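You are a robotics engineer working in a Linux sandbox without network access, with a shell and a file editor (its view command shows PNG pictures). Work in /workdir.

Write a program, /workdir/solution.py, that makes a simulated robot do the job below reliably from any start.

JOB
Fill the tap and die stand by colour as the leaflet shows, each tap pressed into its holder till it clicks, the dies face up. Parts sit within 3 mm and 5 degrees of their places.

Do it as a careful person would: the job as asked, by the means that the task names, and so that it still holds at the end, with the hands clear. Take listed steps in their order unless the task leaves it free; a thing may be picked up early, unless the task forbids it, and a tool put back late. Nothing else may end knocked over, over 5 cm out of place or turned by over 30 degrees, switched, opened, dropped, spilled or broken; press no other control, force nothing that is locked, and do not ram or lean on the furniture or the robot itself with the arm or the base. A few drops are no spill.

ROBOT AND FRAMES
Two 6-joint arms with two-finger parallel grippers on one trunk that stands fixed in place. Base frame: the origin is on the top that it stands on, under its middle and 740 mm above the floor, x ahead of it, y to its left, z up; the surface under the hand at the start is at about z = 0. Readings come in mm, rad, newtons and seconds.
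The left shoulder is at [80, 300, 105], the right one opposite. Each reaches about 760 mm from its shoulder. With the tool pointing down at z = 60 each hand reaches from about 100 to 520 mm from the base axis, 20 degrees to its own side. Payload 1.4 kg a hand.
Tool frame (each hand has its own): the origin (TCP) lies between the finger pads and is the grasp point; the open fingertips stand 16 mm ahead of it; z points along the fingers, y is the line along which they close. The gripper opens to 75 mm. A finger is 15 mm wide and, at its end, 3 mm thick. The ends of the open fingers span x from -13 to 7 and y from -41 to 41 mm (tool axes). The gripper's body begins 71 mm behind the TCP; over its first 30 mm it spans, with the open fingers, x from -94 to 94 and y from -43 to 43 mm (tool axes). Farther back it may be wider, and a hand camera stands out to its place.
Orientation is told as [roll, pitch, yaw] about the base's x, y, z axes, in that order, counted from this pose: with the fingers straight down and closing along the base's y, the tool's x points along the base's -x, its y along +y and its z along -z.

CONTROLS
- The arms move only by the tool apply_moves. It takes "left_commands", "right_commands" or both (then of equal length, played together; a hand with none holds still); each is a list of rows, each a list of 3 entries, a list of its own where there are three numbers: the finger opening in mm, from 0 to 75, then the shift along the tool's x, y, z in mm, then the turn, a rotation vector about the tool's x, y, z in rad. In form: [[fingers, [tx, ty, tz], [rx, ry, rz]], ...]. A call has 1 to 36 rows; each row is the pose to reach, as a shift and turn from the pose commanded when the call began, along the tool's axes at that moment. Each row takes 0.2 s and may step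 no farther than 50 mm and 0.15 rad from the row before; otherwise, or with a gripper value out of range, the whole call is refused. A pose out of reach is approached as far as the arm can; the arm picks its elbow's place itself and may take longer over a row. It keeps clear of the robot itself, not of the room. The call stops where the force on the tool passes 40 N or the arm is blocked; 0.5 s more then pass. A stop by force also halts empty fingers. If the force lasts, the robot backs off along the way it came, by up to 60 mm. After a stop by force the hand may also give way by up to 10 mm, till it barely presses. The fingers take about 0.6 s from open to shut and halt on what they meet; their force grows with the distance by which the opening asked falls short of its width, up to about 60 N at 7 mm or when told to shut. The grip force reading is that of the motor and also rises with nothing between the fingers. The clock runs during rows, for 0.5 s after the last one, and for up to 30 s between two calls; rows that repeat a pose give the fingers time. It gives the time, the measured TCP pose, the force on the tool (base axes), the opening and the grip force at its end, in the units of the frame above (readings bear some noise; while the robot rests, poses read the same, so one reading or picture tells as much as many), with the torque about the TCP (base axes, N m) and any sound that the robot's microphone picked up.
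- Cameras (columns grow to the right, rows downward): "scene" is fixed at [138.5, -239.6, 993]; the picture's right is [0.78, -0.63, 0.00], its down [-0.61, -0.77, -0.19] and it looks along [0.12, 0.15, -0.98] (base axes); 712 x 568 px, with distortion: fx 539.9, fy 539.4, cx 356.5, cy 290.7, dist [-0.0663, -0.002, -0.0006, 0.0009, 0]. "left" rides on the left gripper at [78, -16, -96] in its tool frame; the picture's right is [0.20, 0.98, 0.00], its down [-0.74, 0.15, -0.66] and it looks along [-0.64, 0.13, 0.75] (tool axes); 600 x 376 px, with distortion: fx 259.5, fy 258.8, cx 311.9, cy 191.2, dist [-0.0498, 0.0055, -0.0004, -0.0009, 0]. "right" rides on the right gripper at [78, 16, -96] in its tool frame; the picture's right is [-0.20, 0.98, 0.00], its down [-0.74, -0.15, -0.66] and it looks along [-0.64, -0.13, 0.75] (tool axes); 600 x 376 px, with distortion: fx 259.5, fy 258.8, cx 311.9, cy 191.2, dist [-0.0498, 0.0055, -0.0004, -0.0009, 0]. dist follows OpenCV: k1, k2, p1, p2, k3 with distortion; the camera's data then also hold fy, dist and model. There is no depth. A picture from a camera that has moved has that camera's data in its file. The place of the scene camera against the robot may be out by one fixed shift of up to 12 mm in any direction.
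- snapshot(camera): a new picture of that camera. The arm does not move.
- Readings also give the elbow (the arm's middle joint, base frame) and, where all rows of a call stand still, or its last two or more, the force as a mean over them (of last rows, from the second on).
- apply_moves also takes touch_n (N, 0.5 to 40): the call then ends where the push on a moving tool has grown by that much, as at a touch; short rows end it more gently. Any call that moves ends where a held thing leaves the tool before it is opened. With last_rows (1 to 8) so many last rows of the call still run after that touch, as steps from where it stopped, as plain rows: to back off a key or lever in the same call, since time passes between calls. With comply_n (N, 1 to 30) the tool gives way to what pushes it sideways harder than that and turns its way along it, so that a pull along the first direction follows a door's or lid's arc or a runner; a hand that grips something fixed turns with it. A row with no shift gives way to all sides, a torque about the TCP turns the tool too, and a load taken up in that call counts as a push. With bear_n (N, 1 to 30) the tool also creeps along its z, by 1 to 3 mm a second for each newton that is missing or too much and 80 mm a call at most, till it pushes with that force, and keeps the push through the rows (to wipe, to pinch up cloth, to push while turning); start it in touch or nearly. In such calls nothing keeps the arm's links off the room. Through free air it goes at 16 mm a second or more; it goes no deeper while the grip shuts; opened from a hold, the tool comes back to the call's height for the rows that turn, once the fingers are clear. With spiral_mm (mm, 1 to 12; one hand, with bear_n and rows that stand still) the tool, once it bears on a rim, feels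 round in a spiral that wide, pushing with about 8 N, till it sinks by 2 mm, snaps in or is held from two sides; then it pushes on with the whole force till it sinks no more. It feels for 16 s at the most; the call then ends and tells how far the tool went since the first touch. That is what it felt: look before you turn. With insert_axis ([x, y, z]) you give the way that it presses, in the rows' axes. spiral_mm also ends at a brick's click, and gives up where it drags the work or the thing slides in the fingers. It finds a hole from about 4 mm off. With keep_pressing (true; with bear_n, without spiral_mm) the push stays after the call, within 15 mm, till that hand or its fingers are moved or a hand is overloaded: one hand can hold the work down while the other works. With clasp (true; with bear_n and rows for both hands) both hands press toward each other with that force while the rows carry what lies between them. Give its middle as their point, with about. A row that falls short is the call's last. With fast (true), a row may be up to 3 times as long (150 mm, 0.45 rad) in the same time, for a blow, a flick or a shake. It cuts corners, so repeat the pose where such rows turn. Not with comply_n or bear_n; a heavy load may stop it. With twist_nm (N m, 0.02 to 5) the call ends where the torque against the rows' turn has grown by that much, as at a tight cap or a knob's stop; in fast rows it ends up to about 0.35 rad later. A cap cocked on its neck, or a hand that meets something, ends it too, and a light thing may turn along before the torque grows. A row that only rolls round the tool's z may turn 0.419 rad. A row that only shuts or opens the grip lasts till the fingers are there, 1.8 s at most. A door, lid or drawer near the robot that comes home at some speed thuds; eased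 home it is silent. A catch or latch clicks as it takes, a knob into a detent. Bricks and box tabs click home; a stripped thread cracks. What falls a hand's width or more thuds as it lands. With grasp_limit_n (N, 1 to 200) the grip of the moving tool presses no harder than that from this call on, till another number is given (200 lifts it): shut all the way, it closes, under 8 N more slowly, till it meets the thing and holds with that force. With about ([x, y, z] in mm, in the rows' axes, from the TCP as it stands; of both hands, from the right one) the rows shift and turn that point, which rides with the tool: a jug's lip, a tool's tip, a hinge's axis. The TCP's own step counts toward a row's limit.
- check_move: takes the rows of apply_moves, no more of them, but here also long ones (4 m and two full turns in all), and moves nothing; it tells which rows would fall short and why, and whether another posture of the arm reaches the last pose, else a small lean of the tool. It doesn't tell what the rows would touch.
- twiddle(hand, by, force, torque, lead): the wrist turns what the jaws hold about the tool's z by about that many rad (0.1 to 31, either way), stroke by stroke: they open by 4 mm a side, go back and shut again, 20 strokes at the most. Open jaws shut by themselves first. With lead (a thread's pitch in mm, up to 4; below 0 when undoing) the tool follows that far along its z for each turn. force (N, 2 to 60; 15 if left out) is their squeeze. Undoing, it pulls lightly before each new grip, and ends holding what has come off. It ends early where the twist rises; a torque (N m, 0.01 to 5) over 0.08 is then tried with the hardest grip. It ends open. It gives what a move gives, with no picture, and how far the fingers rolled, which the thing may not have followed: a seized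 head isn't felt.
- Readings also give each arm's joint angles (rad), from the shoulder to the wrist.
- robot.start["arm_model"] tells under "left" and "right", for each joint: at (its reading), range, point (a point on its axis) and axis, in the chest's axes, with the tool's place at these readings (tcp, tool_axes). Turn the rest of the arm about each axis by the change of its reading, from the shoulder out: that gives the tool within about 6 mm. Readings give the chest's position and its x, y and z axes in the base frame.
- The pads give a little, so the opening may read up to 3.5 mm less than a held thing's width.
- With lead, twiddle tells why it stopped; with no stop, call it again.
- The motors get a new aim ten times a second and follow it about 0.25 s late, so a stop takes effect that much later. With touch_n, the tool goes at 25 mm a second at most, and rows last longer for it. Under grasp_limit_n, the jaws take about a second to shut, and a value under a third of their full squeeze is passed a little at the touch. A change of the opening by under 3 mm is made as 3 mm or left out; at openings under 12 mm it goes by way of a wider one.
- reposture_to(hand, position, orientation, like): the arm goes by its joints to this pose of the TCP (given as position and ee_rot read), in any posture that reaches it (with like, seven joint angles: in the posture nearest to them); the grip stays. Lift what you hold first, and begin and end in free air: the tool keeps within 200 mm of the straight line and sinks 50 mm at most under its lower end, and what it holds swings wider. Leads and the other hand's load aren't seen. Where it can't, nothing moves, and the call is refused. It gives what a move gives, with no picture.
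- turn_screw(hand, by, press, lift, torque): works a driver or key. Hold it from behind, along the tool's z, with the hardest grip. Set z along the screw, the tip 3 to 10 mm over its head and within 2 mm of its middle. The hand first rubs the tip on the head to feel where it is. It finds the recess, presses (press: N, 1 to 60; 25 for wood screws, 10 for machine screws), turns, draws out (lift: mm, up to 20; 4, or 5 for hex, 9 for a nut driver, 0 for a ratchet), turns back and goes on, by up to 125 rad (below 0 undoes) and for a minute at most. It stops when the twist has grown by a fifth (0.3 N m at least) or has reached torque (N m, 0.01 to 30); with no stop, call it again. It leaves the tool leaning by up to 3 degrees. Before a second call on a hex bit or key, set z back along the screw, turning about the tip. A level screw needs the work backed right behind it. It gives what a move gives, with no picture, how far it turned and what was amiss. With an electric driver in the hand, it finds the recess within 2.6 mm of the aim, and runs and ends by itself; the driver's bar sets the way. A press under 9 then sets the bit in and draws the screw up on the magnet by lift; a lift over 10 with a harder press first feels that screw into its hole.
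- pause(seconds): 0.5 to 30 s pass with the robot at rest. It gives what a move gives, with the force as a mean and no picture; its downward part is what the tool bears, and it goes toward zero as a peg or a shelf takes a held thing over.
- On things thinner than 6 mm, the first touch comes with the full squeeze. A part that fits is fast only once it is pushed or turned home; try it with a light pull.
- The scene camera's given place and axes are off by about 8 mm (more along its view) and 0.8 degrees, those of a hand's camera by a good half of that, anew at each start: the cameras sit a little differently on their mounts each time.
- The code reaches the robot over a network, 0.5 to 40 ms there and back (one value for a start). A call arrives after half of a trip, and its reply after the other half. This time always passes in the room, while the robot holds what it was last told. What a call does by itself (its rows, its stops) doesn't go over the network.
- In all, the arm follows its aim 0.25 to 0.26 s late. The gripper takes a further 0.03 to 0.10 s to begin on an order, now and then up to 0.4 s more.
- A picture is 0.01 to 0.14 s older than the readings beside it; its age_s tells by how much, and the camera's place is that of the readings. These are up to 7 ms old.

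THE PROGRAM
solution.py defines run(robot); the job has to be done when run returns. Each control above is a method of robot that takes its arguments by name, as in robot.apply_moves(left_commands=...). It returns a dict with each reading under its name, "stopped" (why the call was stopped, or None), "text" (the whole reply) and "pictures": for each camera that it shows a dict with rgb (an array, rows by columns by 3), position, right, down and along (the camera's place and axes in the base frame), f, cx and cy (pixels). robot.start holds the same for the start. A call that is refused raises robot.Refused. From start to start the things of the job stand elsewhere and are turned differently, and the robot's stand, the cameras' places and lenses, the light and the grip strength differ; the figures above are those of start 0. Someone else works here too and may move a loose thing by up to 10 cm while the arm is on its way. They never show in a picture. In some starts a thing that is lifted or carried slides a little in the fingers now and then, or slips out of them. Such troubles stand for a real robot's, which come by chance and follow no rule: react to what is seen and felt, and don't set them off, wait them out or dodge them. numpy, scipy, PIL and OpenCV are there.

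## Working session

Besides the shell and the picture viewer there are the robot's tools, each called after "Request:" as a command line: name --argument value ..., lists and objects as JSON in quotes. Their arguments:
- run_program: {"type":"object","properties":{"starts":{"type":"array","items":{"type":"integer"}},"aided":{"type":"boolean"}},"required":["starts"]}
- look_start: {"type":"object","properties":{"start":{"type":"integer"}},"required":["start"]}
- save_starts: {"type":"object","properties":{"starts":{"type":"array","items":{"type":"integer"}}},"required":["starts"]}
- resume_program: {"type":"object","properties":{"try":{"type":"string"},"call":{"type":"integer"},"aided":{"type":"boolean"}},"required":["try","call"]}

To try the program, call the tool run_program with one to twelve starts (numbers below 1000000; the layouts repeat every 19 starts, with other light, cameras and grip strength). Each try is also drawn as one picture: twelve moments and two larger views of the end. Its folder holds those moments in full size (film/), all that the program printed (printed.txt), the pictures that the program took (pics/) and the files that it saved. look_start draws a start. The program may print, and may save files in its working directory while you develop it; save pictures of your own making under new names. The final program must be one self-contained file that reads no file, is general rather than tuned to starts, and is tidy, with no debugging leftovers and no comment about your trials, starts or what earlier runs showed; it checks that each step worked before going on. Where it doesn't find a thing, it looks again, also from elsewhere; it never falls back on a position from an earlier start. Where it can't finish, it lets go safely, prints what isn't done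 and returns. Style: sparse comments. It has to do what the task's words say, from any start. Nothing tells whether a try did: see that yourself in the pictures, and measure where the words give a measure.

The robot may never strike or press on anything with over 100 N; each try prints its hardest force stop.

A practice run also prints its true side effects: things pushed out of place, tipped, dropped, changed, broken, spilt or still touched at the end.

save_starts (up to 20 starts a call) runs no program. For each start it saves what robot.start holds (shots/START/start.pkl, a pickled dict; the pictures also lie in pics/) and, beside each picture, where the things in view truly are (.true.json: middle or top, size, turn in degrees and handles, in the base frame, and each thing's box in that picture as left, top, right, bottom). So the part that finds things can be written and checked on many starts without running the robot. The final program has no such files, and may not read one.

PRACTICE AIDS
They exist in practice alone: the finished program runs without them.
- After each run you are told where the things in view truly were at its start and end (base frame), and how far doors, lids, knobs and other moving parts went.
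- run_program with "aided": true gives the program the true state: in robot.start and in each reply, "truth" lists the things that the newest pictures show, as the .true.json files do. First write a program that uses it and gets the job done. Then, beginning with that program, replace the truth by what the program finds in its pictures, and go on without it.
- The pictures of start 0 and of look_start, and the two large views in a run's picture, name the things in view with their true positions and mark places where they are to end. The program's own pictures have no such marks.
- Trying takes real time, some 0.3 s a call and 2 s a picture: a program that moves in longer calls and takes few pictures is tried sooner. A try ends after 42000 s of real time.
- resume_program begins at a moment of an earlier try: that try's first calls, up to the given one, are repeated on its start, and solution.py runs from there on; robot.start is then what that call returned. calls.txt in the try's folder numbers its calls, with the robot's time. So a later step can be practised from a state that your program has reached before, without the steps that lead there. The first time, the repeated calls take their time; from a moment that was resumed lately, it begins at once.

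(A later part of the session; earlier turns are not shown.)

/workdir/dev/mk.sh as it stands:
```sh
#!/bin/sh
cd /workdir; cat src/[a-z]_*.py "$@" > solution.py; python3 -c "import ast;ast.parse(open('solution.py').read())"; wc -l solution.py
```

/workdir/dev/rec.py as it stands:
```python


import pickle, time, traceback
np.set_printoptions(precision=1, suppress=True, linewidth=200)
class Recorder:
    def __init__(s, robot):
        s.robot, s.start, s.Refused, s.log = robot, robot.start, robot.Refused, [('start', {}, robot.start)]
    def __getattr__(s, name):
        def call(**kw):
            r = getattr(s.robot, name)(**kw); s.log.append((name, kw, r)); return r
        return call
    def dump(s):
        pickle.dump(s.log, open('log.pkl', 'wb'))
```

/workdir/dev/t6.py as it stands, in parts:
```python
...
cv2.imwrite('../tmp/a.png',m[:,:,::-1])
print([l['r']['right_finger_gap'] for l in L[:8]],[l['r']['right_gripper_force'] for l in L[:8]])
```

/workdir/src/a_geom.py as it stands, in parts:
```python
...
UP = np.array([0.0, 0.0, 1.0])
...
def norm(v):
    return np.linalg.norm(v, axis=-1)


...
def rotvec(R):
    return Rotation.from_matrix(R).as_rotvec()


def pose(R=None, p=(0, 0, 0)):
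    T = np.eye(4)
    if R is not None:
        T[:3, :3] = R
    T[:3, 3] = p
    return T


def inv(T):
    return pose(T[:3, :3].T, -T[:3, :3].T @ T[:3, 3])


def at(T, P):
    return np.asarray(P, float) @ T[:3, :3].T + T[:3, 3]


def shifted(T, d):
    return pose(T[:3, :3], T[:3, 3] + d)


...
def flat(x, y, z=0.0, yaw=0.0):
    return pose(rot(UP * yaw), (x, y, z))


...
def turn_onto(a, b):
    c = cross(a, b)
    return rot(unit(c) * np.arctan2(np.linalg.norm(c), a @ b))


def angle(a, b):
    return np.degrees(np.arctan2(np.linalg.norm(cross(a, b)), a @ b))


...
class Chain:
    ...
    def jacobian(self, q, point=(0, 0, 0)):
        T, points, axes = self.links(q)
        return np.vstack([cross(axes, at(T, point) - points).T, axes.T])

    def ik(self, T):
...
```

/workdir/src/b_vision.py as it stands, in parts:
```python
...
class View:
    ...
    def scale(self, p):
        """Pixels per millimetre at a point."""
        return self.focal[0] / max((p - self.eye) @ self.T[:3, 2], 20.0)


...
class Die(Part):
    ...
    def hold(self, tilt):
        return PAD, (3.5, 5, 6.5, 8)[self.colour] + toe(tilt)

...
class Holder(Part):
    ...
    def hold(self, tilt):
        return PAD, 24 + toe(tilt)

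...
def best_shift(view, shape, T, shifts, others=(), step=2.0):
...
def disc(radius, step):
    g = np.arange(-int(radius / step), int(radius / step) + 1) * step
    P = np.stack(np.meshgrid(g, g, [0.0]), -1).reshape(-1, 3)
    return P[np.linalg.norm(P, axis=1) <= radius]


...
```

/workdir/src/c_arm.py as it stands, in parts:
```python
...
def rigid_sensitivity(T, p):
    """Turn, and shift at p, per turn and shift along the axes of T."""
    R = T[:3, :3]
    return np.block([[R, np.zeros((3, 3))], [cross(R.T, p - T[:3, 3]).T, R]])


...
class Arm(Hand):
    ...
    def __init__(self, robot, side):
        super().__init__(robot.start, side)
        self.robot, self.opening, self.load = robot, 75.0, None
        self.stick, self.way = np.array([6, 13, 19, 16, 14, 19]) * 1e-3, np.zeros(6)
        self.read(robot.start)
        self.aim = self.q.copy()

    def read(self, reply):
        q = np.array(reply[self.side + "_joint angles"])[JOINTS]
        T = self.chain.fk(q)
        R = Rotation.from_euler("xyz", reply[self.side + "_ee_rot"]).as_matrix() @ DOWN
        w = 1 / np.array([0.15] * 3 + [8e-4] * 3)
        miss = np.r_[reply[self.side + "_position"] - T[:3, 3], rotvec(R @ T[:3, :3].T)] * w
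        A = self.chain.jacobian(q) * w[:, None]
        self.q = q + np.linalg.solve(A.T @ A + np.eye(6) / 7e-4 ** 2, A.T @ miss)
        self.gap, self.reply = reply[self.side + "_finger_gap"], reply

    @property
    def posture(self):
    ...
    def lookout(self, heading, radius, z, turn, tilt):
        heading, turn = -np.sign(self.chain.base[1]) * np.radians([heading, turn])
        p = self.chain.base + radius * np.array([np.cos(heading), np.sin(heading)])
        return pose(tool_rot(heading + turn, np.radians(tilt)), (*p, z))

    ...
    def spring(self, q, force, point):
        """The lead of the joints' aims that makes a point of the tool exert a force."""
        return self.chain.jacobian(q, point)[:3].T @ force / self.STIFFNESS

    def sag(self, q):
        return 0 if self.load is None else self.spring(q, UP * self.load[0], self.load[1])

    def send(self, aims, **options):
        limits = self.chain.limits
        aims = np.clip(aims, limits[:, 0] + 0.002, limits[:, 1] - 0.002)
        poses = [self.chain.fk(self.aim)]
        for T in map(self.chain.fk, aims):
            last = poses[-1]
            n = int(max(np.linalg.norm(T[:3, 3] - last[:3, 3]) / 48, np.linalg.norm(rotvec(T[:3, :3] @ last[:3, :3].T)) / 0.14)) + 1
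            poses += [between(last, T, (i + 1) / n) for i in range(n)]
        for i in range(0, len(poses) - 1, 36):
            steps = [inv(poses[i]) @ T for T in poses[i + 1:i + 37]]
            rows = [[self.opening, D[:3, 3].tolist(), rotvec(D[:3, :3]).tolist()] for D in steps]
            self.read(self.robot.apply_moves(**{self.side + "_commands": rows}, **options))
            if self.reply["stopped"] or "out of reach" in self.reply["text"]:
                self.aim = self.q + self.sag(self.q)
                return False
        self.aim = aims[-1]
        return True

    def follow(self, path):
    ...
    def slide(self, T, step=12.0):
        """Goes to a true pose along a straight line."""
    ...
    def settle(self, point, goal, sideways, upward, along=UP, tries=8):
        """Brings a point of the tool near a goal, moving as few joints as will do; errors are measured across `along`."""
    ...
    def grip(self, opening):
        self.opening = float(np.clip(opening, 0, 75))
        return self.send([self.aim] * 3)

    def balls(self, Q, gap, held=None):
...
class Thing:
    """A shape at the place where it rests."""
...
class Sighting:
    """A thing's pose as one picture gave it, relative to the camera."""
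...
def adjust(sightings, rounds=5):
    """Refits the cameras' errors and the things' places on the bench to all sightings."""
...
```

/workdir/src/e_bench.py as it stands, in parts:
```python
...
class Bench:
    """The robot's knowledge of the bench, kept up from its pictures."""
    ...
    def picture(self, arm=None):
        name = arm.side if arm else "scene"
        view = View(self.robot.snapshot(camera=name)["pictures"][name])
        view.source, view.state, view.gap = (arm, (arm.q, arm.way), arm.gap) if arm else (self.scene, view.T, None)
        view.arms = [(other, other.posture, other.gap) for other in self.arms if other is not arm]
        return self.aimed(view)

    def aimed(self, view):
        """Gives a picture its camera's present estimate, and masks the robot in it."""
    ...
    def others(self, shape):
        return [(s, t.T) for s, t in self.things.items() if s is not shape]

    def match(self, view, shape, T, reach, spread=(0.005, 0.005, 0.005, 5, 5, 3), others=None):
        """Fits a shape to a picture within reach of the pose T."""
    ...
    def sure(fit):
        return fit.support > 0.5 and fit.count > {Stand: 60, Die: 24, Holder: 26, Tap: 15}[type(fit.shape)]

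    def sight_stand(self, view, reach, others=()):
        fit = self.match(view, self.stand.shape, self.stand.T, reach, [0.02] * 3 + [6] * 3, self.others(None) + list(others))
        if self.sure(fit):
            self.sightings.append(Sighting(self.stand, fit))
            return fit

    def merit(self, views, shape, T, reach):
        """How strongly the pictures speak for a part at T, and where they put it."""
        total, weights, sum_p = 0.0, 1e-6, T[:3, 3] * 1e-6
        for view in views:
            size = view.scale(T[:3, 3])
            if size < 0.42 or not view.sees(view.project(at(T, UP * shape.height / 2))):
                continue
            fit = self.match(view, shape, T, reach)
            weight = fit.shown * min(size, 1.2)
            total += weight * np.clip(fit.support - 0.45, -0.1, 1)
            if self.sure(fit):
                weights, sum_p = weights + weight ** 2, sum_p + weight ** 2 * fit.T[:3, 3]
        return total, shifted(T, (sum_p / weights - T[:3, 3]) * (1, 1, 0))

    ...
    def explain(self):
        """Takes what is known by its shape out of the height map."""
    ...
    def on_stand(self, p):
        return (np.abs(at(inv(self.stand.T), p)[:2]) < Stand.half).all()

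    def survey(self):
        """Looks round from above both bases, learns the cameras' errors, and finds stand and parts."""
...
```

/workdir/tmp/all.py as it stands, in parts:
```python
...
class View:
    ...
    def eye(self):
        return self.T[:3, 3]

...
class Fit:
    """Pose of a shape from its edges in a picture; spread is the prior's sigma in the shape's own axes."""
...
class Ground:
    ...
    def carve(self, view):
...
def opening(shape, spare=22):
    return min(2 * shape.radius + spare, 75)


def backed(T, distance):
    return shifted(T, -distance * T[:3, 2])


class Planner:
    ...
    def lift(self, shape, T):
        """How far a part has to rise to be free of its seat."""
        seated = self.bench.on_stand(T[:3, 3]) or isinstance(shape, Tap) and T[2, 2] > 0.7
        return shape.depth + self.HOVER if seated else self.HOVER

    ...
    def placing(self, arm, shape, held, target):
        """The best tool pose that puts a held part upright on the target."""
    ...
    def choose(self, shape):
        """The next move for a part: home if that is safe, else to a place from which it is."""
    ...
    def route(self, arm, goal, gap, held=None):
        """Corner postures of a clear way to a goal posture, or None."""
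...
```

```bash
cd /workdir && python3 - <<'E'
s=open('src/c_arm.py').read()
s=s.replace("        return self.send([self.aim] * 3)\n","        return self.send([self.aim] * 2)\n")
s=s.replace('''        self.gap, self.reply = reply[self.side + "_finger_gap"], reply
''','''        self.gap, self.reply = reply[self.side + "_finger_gap"], reply
        self.clicked = self.clicked or "click" in reply.get("text", "").lower()
''').replace("self.robot, self.opening, self.load = robot, 75.0, None","self.robot, self.opening, self.load, self.clicked = robot, 75.0, None, False")
s=s.replace('''                self.aim = self.q + self.sag(self.q)
                return False''','''                self.aim = self.q + self.sag(self.q)
                say("STOP", self.reply["stopped"], self.reply["text"][:300])  #D
                return False''')
open('src/c_arm.py','w').write(s)
s=open('src/e_bench.py').read()
s=s.replace('''    def merit(self''','''    def look(self, arm, held=None):
        """Takes a picture with a hand's camera, and learns from all that it shows."""
        view = self.picture(arm)
        carried = [(held[0], arm.T @ held[1])] if held else []
        self.sight_stand(view, 8, carried)
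        for shape, thing in self.things.items():
            if view.scale(thing.T[:3, 3]) > 0.9 and not self.on_stand(thing.T[:3, 3]) and thing.T[2, 2] > 0.99:
                fit = self.match(view, shape, thing.T, 7, others=self.others(shape) + carried)
                if self.sure(fit):
                    self.sightings.append(Sighting(thing, fit))
        del self.sightings[150:-150]
        adjust(self.sightings, 1)
        self.ground.carve(self.aimed(view))
        return view

    def merit(self''')
open('src/e_bench.py','w').write(s)
E
cat > src/g_job.py <<'E'


# ---------------------------------------------------------------- the job

class Snag(Exception):
    """A step did not go as planned."""


class Job:
    def __init__(self, robot):
        self.bench = Bench(robot)
        self.planner = Planner(self.bench)
        self.held = None

    def travel(self, arm, T):
        goal = arm.chain.ik(T)
        corners = None if goal is None else self.planner.route(arm, goal, arm.gap, self.held)
        if corners is None:
            raise Snag("no clear way")
        if not arm.run(corners):
            raise Snag("the arm was stopped")

    def park(self, arm):
        T = arm.lookout(-5, 190, 185, 0, 10)
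        if norm(T[:3, 3] - arm.T[:3, 3]) > 30:
            self.travel(arm, T)

    def spot(self, arm, shape, T, reach):
        """Where a hand's camera sees a part that should be at T."""
        view = self.bench.look(arm)
        fit = self.bench.match(view, shape, T, reach, (0.005, 0.005, 0.005, 4, 4, 2))
        say("  spot", round(fit.support, 2), round(fit.count), fit.T[:3, 3] - T[:3, 3])  #D
        show(view, [(shape, fit.T)], "spot")  #D
        return fit.T if self.bench.sure(fit) else None

    def in_hand(self, arm, view, slack):
        """Refits the held part's pose; it can only shift and turn in the plane of the pads."""
        shape, held = self.held
        T, pad = arm.T @ held, at(arm.T, shape.hold(0)[0])
        S = np.kron(np.eye(2), T[:3, :3].T) @ rigid_sensitivity(pose(arm.T[:3, :3], pad), T[:3, 3])
        spread = np.array([0.006, 0.015 * slack, 0.006, slack, 0.4, slack])
        if slack > 2:
            T = best_shift(view, shape, T, disc(2 * slack, 1.0)[:, [0, 2, 1]] @ arm.T[:3, :3].T)
        fit = Fit(view, shape, T, S @ np.diag(spread ** 2) @ S.T, (), (4, 3, 2))
        D = inv(arm.T) @ fit.T  #D
        say("  in hand", round(fit.support, 2), round(fit.count), D[:3, 3] - held[:3, 3], rotvec(D[:3, :3] @ held[:3, :3].T) * 1e3)  #D
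        return inv(arm.T) @ fit.T if self.bench.sure(fit) else None

    def pick(self, shape, move):
        bench, arm = self.bench, move.arm
        T = bench.things[shape].T
        for other in bench.arms:
            if other is not arm:
                self.park(other)
        arm.grip(opening(shape))
        self.travel(arm, backed(move.grasp, Planner.APPROACH))
        for back, reach in ((14, 20), (0, 6)):
            seen = self.spot(arm, shape, T, reach)
            if seen is None and back:
                del bench.things[shape]
                raise Snag("the part is not where it was")
            T = T if seen is None else shifted(T, seen[:3, 3] - T[:3, 3])
            G = T @ inv(move.held)
            arm.slide(backed(G, back))
        pad = shape.hold(0)[0]
        ok = arm.settle(pad, at(G, pad), 1.6, 1.2)
        say("  at grasp", ok, at(inv(arm.T), at(G, pad)) - pad)  #D
        seen = self.spot(arm, shape, T, 3)
        T = T if seen is None else shifted(T, seen[:3, 3] - T[:3, 3])
        arm.grip(0)
        say("  gap", arm.gap, arm.reply[arm.side + "_gripper_force"])  #D
        if not -4.5 < arm.gap - 2 * shape.radius < 2:
            arm.grip(opening(shape))
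            arm.slide(backed(arm.T, Planner.APPROACH))
            raise Snag("the grasp missed")
        held = inv(arm.T) @ T
        point = at(inv(held), pad) * UP
        R = turn_onto(held[:3, 2], held[:3, 2] * (1, 0, 1)) @ held[:3, :3]
        self.held = shape, pose(R, at(held, point) * (1, 0, 1) - R @ point)
        del bench.things[shape]
        view = bench.look(arm, self.held)
        held = self.in_hand(arm, view, 1.0)
        self.held = shape, self.held[1] if held is None else held
        show(view, [(shape, arm.T @ self.held[1])], "gripped")  #D
        arm.load = shape.weight, at(self.held[1], UP * shape.height / 2)
        arm.slide(shifted(arm.T, UP * self.planner.lift(shape, T)), 8)

    def sight_seat(self, arm, target):
        """From one picture: the middle of the seat's rim, and the held part's pose."""
        bench, (shape, held) = self.bench, self.held
        view = bench.look(arm, self.held)
        seen = self.in_hand(arm, view, 0.8)
        if seen is None:
            seen = self.in_hand(arm, view, 5)
        held = held if seen is None else seen
        carried = [(shape, arm.T @ held)]
        fit = bench.match(view, bench.stand.shape, bench.stand.T, 0, [0.006] * 3 + [2] * 3, bench.others(None) + carried)
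        stand = fit.T if bench.sure(fit) else bench.stand.T
        rim, items = at(stand, shape.place + UP * shape.depth), [(bench.stand.shape, stand)]
        say("  stand", round(fit.support, 2), round(fit.count), rim - at(bench.stand.T, shape.place + UP * shape.depth))  #D
        if isinstance(shape, Tap):
            holder = bench.shapes[4 + shape.colour]
            fit = bench.match(view, holder, stand @ flat(*holder.place), 0, (0.01, 0.01, 0.01, 0.6, 0.6, 0.4), bench.others(holder) + carried)
            say("  holder", round(fit.support, 2), round(fit.count), at(fit.T, UP * holder.height) - rim)  #D
            items.append((holder, fit.T))  #D
            if bench.sure(fit):
                rim = at(fit.T, UP * holder.height)
        show(view, carried + items, "seat")  #D
        return rim, held

    def put(self, arm, target):
        bench, (shape, held) = self.bench, self.held
        cost, G = self.planner.placing(arm, shape, held, target)
        if not np.isfinite(cost):
            raise Snag("no way to set the part down")
        self.travel(arm, shifted(G, UP * self.planner.lift(shape, target)))
        if bench.on_stand(target[:3, 3]):
            self.insert(arm, target)
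        else:
            arm.slide(shifted(G, UP * 4))
            arm.slide(shifted(G, UP * -2))
        T = arm.T @ self.held[1]
        self.held = arm.load = None
        arm.follow([arm.q])
        arm.grip(opening(shape))
        bench.things[shape] = Thing(shape, target)
        arm.slide(backed(arm.T, Planner.APPROACH))
        self.spot(arm, shape, target, 6)
        truth(shape)  #D

    def insert(self, arm, target):
        shape = self.held[0]
        for attempt in range(4):
            rim, held = self.sight_seat(arm, target)
            foot, R = held[:3, 3], arm.T[:3, :3]
            R = turn_onto(R @ held[:3, 2], UP) @ R
            arm.slide(pose(R, rim + UP * 4 - R @ foot))
            for _ in range(3):
                rim, held = self.sight_seat(arm, target)
                foot = held[:3, 3]
                along = arm.chain.jacobian(arm.posture, foot)[:3, 1]
                along = along / along[2]
                miss = rim + along * 3.5 - at(arm.T, foot)
                say("  miss", miss - along * miss[2], miss[2], "tilt", round(angle((arm.T @ held)[:3, 2], UP), 1))  #D
                if norm(miss - along * miss[2]) < 0.7 and abs(miss[2]) < 2.5:
                    break
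                ok = arm.settle(foot, rim + along * 3.5, 0.5, 2, along)
            for z in (-1, -4, -7):
                lever = arm.chain.jacobian(arm.posture, foot)[2, 1]
                arm.follow([arm.q + np.eye(6)[1] * max(rim[2] + z - at(arm.T, foot)[2], -7) / lever])
                say("  lower", z, at(arm.T, foot) - rim, "lag", (arm.aim - arm.q) * 1e3, arm.reply[arm.side + "_force"])  #D
            self.sight_seat(arm, target)  #D
            if at(arm.T, foot)[2] < rim[2] - 2:
                break
            arm.slide(shifted(arm.T, UP * 8))
        else:
            raise Snag("the part does not go in")
        self.held = shape, held
        if isinstance(shape, Die):
            return
        R = turn_onto(arm.T[:3, :3] @ held[:3, 2], UP) @ arm.T[:3, :3]
        arm.clicked = False
        for z in range(12, 45, 5):
            arm.slide(pose(R, rim - UP * z - R @ foot), 4)
            say("  sink", z, at(arm.T, foot) - rim, "lag", (arm.aim - arm.q) * 1e3, arm.reply[arm.side + "_force"], arm.clicked)  #D
            if at(arm.T, foot)[2] > rim[2] - z + 3:
                break
        if isinstance(shape, Tap):
            q = arm.q
            for force in (5, 10, 15, 20, 25, 30):
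                arm.send([q + arm.spring(q, -UP * f, foot) for f in (force - 2.5, force, force)])
                say("  press", force, at(arm.T, foot) - rim, (arm.q - q) * 1e3, arm.reply[arm.side + "_force"], arm.clicked)  #D
                if arm.clicked:
                    say(arm.reply["text"][-200:], [k for k in arm.reply if not k.startswith(("left", "right"))])  #D
                    break
            arm.send([arm.q + arm.spring(q, -UP * f, foot) for f in np.linspace(force, 0, 5)])
        self.sight_seat(arm, target)  #D

    def fill(self, shape):
        for attempt in range(4):
            try:
                if shape not in self.bench.things:
                    return False
                self.bench.explain()
                move = self.planner.choose(shape)
                if move is None:
                    return False
                say(shape.name, move.arm.side, describe(move.grasp), round(move.cost, 1), move.target[:3, 3])  #D
                self.pick(shape, move)
                self.put(move.arm, move.target)
                if self.bench.on_stand(move.target[:3, 3]):
                    return True
            except Snag as snag:
                say("SNAG", snag)  #D
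                if self.held:
                    raise
E
cat >> dev/rec.py <<'E'
REC = None; SHOWN = []; NOTES = []; T0 = time.time()
def say(*a):
    NOTES.append('%4d ' % (len(REC.log) - 1 if REC else 0) + ' '.join(str(np.round(x, 2) if isinstance(x, (float, list)) and not (isinstance(x, list) and x and isinstance(x[0], str)) else x) for x in a))
def describe(G):
    return '(yaw %d tilt %d)' % (np.degrees(np.arctan2(-G[0, 1], G[1, 1])), round(np.degrees(np.arctan2(-G[2, 0], -G[2, 2]))))
def truth(shape):
    c, k = shape.name.split(); name = c + {'die': ' banded die', 'holder': ' tap holder', 'tap': ' ringed tap'}[k]
    for t in REC.log[-1][2].get('truth') or []:
        if t['name'] == name: say('  TRUE', name, t['centre'], 'tilt', t['tilt'], t['foot_top_z'])
def show(view, items, tag):
    SHOWN.append((len(REC.log) - 1, tag, view.T.copy(), [(s.name, T.copy()) for s, T in items]))
def finish():
    REC.dump(); pickle.dump(SHOWN, open('shown.pkl', 'wb')); open('notes.txt', 'w').write('\n'.join(NOTES) + '\n')
    print('real time %.0f' % (time.time() - T0))
E
cat dev/rec.py > dev/e6.py; cat >> dev/e6.py <<'E'
def run(robot):
    global REC
    REC=Recorder(robot)
    try:
        job=Job(REC); job.bench.survey()
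        for s in job.bench.shapes: job.fill(s)
    except Exception: say(traceback.format_exc())
    finish()
E
dev/mk.sh dev/e6.py
```

```text
1561 solution.py
```

Request:
run_program --starts '[95]' --aided true

```text
start 95: the program ran to its end; ended at 656 s after 612 calls; force stops 0; side effects: tr tap10 is still touched; picture: runs/010_start95/film.png
truly, at the start (base frame, mm): yellow tap holder middle [290.0, -361.0, 23.0], turned 132.0 degrees; yellow banded die middle [612.0, 63.0, 6.0], turned -15.0 degrees; red tap holder middle [514.0, -192.0, 23.0], turned -66.0 degrees; red banded die middle [226.0, 153.0, 7.0], turned -102.0 degrees; green tap holder middle [177.0, -210.0, 23.0], turned 175.0 degrees; green banded die middle [418.0, 154.0, 9.0], turned 21.0 degrees; blue tap holder middle [508.0, -326.0, 23.0], turned -82.0 degrees; blue banded die middle [186.0, 59.0, 11.0], turned -77.0 degrees; yellow ringed tap middle [393.0, 54.0, 49.0], turned -82.0 degrees; red ringed tap middle [264.0, 36.0, 54.0], turned -82.0 degrees; green ringed tap middle [457.0, 63.0, 61.0], turned -82.0 degrees; blue ringed tap middle [329.0, 45.0, 64.0], turned -82.0 degrees; knurled nut middle [357.0, 388.0, 86.0], turned -90.0 degrees; scrap tray middle [357.0, 261.0, 15.0], turned -90.0 degrees; chaser middle [333.0, 409.0, 45.0], turned -135.0 degrees; pipe guide middle [357.0, 433.0, 77.0], turned -90.0 degrees
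truly, at the end (base frame, mm): yellow tap holder middle [407.0, -50.0, 29.0], turned 173.0 degrees; yellow banded die middle [347.0, -50.0, 27.0], turned -9.0 degrees; red tap holder middle [407.0, -115.0, 29.0], turned -41.0 degrees; red banded die middle [347.0, -115.0, 29.0], turned -68.0 degrees; green tap holder middle [407.0, -182.0, 29.0], turned 49.0 degrees; green banded die middle [347.0, -182.0, 31.0], turned -15.0 degrees; blue tap holder middle [407.0, -254.0, 29.0], turned -72.0 degrees; blue banded die middle [346.0, -254.0, 33.0], turned -137.0 degrees; yellow ringed tap middle [410.0, -48.0, 103.0], turned -89.0 degrees; red ringed tap middle [265.0, 36.0, 54.0], turned -82.0 degrees; green ringed tap middle [458.0, 63.0, 61.0], turned -82.0 degrees; blue ringed tap middle [329.0, 45.0, 64.0], turned -82.0 degrees; draining block middle [361.0, 50.0, 14.0], turned -82.0 degrees; knurled nut middle [357.0, 388.0, 86.0], turned -90.0 degrees; die head cover middle [357.0, 433.0, 71.0], turned -90.0 degrees; scrap tray middle [357.0, 261.0, 15.0], turned -90.0 degrees
real time 597
```

```bash
cd /workdir && ls && wc -l src/*.py dev/*.py && ls runs && tail -n 80 runs/010_start95/notes.txt
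```

```text
dev
pics
runs
shots
solution.py
src
start0
tmp
   159 src/a_geom.py
   446 src/b_vision.py
   284 src/c_arm.py
    65 src/d_space.py
   192 src/e_bench.py
   184 src/f_plan.py
   196 src/g_job.py
    67 dev/arm1.py
    23 dev/cam0.py
    44 dev/e1.py
    35 dev/e2.py
    25 dev/e3.py
    33 dev/e4.py
    21 dev/e5.py
    35 dev/e6.py
    39 dev/kin0.py
    38 dev/lib.py
    27 dev/rec.py
    98 dev/shapefit.py
    14 dev/t1.py
    15 dev/t10.py
    26 dev/t11.py
    43 dev/t12.py
    13 dev/t13.py
    17 dev/t14.py
    17 dev/t15.py
    16 dev/t16.py
     8 dev/t17.py
    14 dev/t18.py
    31 dev/t19.py
    20 dev/t2.py
    17 dev/t20.py
     8 dev/t3.py
    81 dev/t4.py
    33 dev/t5.py
     7 dev/t6.py
    86 dev/t7.py
    19 dev/t8.py
    16 dev/t9.py
  2512 total
002_start16
003_start3
004_start22
004_start3
006_start41
007_start5
008_start7
009_start101
009_start102
009_start105
009_start112
009_start95
009_start96
010_start95
 548   stand 1.0 18 [0. 0. 0.]
 548   holder 0.62 41 [-0.3  0.2  0.1]
 550   in hand 0.74 27 [ 0.5 -0.1 -0.3] [ 0.4  5.6 -0.2]
 550   stand 1.0 19 [0. 0. 0.]
 550   holder 0.72 47 [ 0.6 -0.2  0.2]
 552   in hand 0.8 29 [ 0.5 -0.2 -0.3] [ 0.6  5.5 -0.2]
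 552   stand 1.0 19 [0. 0. 0.]
 552   holder 0.6 41 [0.7 0.7 0.4]
 552   miss [0.8 2.  0. ] -1.01 tilt 0.1
 561   in hand 0.8 29 [ 0.6 -0.2 -0.4] [ 1.   7.1 -0.4]
 561   stand 1.0 19 [0. 0. 0.]
 561   holder 0.62 41 [-0.1 -0.5  0.4]
 561   miss [ 0.  -0.8  0. ] -0.96 tilt 0.9
 570   in hand 0.8 29 [ 0.6 -0.2 -0.4] [ 1.   7.  -0.4]
 570   stand 1.0 19 [0. 0. 0.]
 570   holder 0.63 42 [ 0.3 -0.7  0.4]
 570   miss [-0.4 -0.4  0. ] 0.1 tilt 0.7
 571   lower -1 [0.4 0.9 1.7] lag [-1.  28.5 -2.6 -1.5 -0.5 -1.1] [-0.9  0.2  0. ]
 572   lower -4 [ 0.2  0.4 -0.5] lag [ 0.  27.1 -2.1 -2.5 -0.9 -0. ] [-1.4 -0.5  3.6]
 573   lower -7 [-0.1  0.8 -0.8] lag [-1.  37.2 -1.5 -2.1  0.  -0.4] [-3.2 -1.5  4.3]
 574   in hand 0.79 28 [ 0.6 -0.2 -0.4] [ 1.1  7.2 -0.4]
 574   stand 0.94 17 [0. 0. 0.]
 574   holder 0.69 46 [-0.7 -0.7  0.2]
 576   in hand 0.74 27 [ 0.6 -0.2 -0.4] [ 0.8  7.3 -0.3]
 576   stand 1.0 19 [0. 0. 0.]
 576   holder 0.62 42 [ 0.3 -0.   0.3]
 578   in hand 0.81 29 [ 0.5 -0.2 -0.3] [ 1.2  6.6 -0.5]
 578   stand 1.0 20 [0. 0. 0.]
 578   holder 0.58 38 [-0.4  1.   0.5]
 578   miss [-2.2  0.7  0. ] 0.06 tilt 0.2
 587   in hand 0.8 29 [ 0.5 -0.2 -0.3] [ 1.3  6.6 -0.5]
 587   stand 1.0 19 [0. 0. 0.]
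 587   holder 0.56 38 [-0.5  0.5  0.4]
 587   miss [ 0.4 -0.8  0. ] -2.28 tilt 1.1
 591   in hand 0.77 28 [ 0.4 -0.2 -0.2] [ 1.1  5.1 -0.4]
 591   stand 0.95 19 [0. 0. 0.]
 591   holder 0.59 41 [-0.1  0.   0.5]
 591   miss [-0.  -0.5  0. ] 1.39 tilt 0.9
 592   lower -1 [ 0.5 -0.2 -1.1] lag [ 1.9 20.5 -1.3 -2.3  0.6  2.2] [-3.5 -1.2 -0.6]
 593   lower -4 [ 0.6 -0.3 -1.2] lag [ 0.2 27.7 -2.  -2.   0.   0.1] [-4.4 -1.8  0.9]
 594   lower -7 [ 0.5 -0.2 -1.3] lag [-0.2 34.9 -1.9 -2.1  0.1 -0.1] [-2.6 -1.8  3.7]
 595   in hand 0.77 28 [ 0.5 -0.2 -0.3] [ 1.1  6.3 -0.4]
 595   stand 1.0 19 [0. 0. 0.]
 595   holder 0.61 43 [-0.3 -0.9  0.2]
 597   in hand 0.77 28 [ 0.6 -0.2 -0.3] [ 1.1  6.7 -0.4]
 597   stand 1.0 18 [0. 0. 0.]
 597   holder 0.62 42 [ 0.3 -0.6  0.3]
 599   in hand 0.82 29 [ 0.5 -0.2 -0.3] [ 1.1  6.2 -0.4]
 599   stand 1.0 19 [0. 0. 0.]
 599   holder 0.49 34 [ 0.  -0.2  0.3]
 599   miss [-2.8  2.7  0. ] 0.17 tilt 0.0
 605   in hand 0.77 28 [ 0.6 -0.2 -0.3] [ 0.8  6.5 -0.3]
 605   stand 1.0 19 [0. 0. 0.]
 605   holder 0.57 38 [ 0.6 -1.3  0.4]
 605   miss [ 0.6 -1.7  0. ] 1.52 tilt 1.4
 607   in hand 0.8 29 [ 0.5 -0.2 -0.3] [ 1.1  5.7 -0.4]
 607   stand 1.0 19 [0. 0. 0.]
 607   holder 0.51 35 [ 1.4 -1.5  0.5]
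 607   miss [ 0.2 -0.3  0. ] -1.83 tilt 1.2
 608   lower -1 [-0.5  0.3 -0.4] lag [-0.1 21.2 -1.2 -3.5  0.6  0.5] [-1.2 -1.5 -0.6]
 609   lower -4 [-0.6  0.  -1.2] lag [ 0.  27.6 -1.9 -2.5 -0.6 -0. ] [-2.3 -2.   1.2]
 610   lower -7 [-0.8 -0.  -1.4] lag [-0.1 34.5 -2.  -2.5  0.3  0.3] [-2.4 -2.7  2.3]
 611   in hand 0.77 28 [ 0.6 -0.2 -0.4] [ 1.   7.3 -0.4]
 611   stand 1.0 19 [0. 0. 0.]
 611   holder 0.62 42 [ 0.3 -2.   0.2]
 612 SNAG the part does not go in
 612 Traceback (most recent call last):
  File "solution.py", line 1559, in run
    for s in job.bench.shapes: job.fill(s)
                               ~~~~~~~~^^^
  File "solution.py", line 1520, in fill
    self.put(move.arm, move.target)
    ~~~~~~~~^^^^^^^^^^^^^^^^^^^^^^^
  File "solution.py", line 1448, in put
    self.insert(arm, target)
    ~~~~~~~~~~~^^^^^^^^^^^^^
  File "solution.py", line 1487, in insert
    raise Snag("the part does not go in")
<run_path>.Snag: the part does not go in
```

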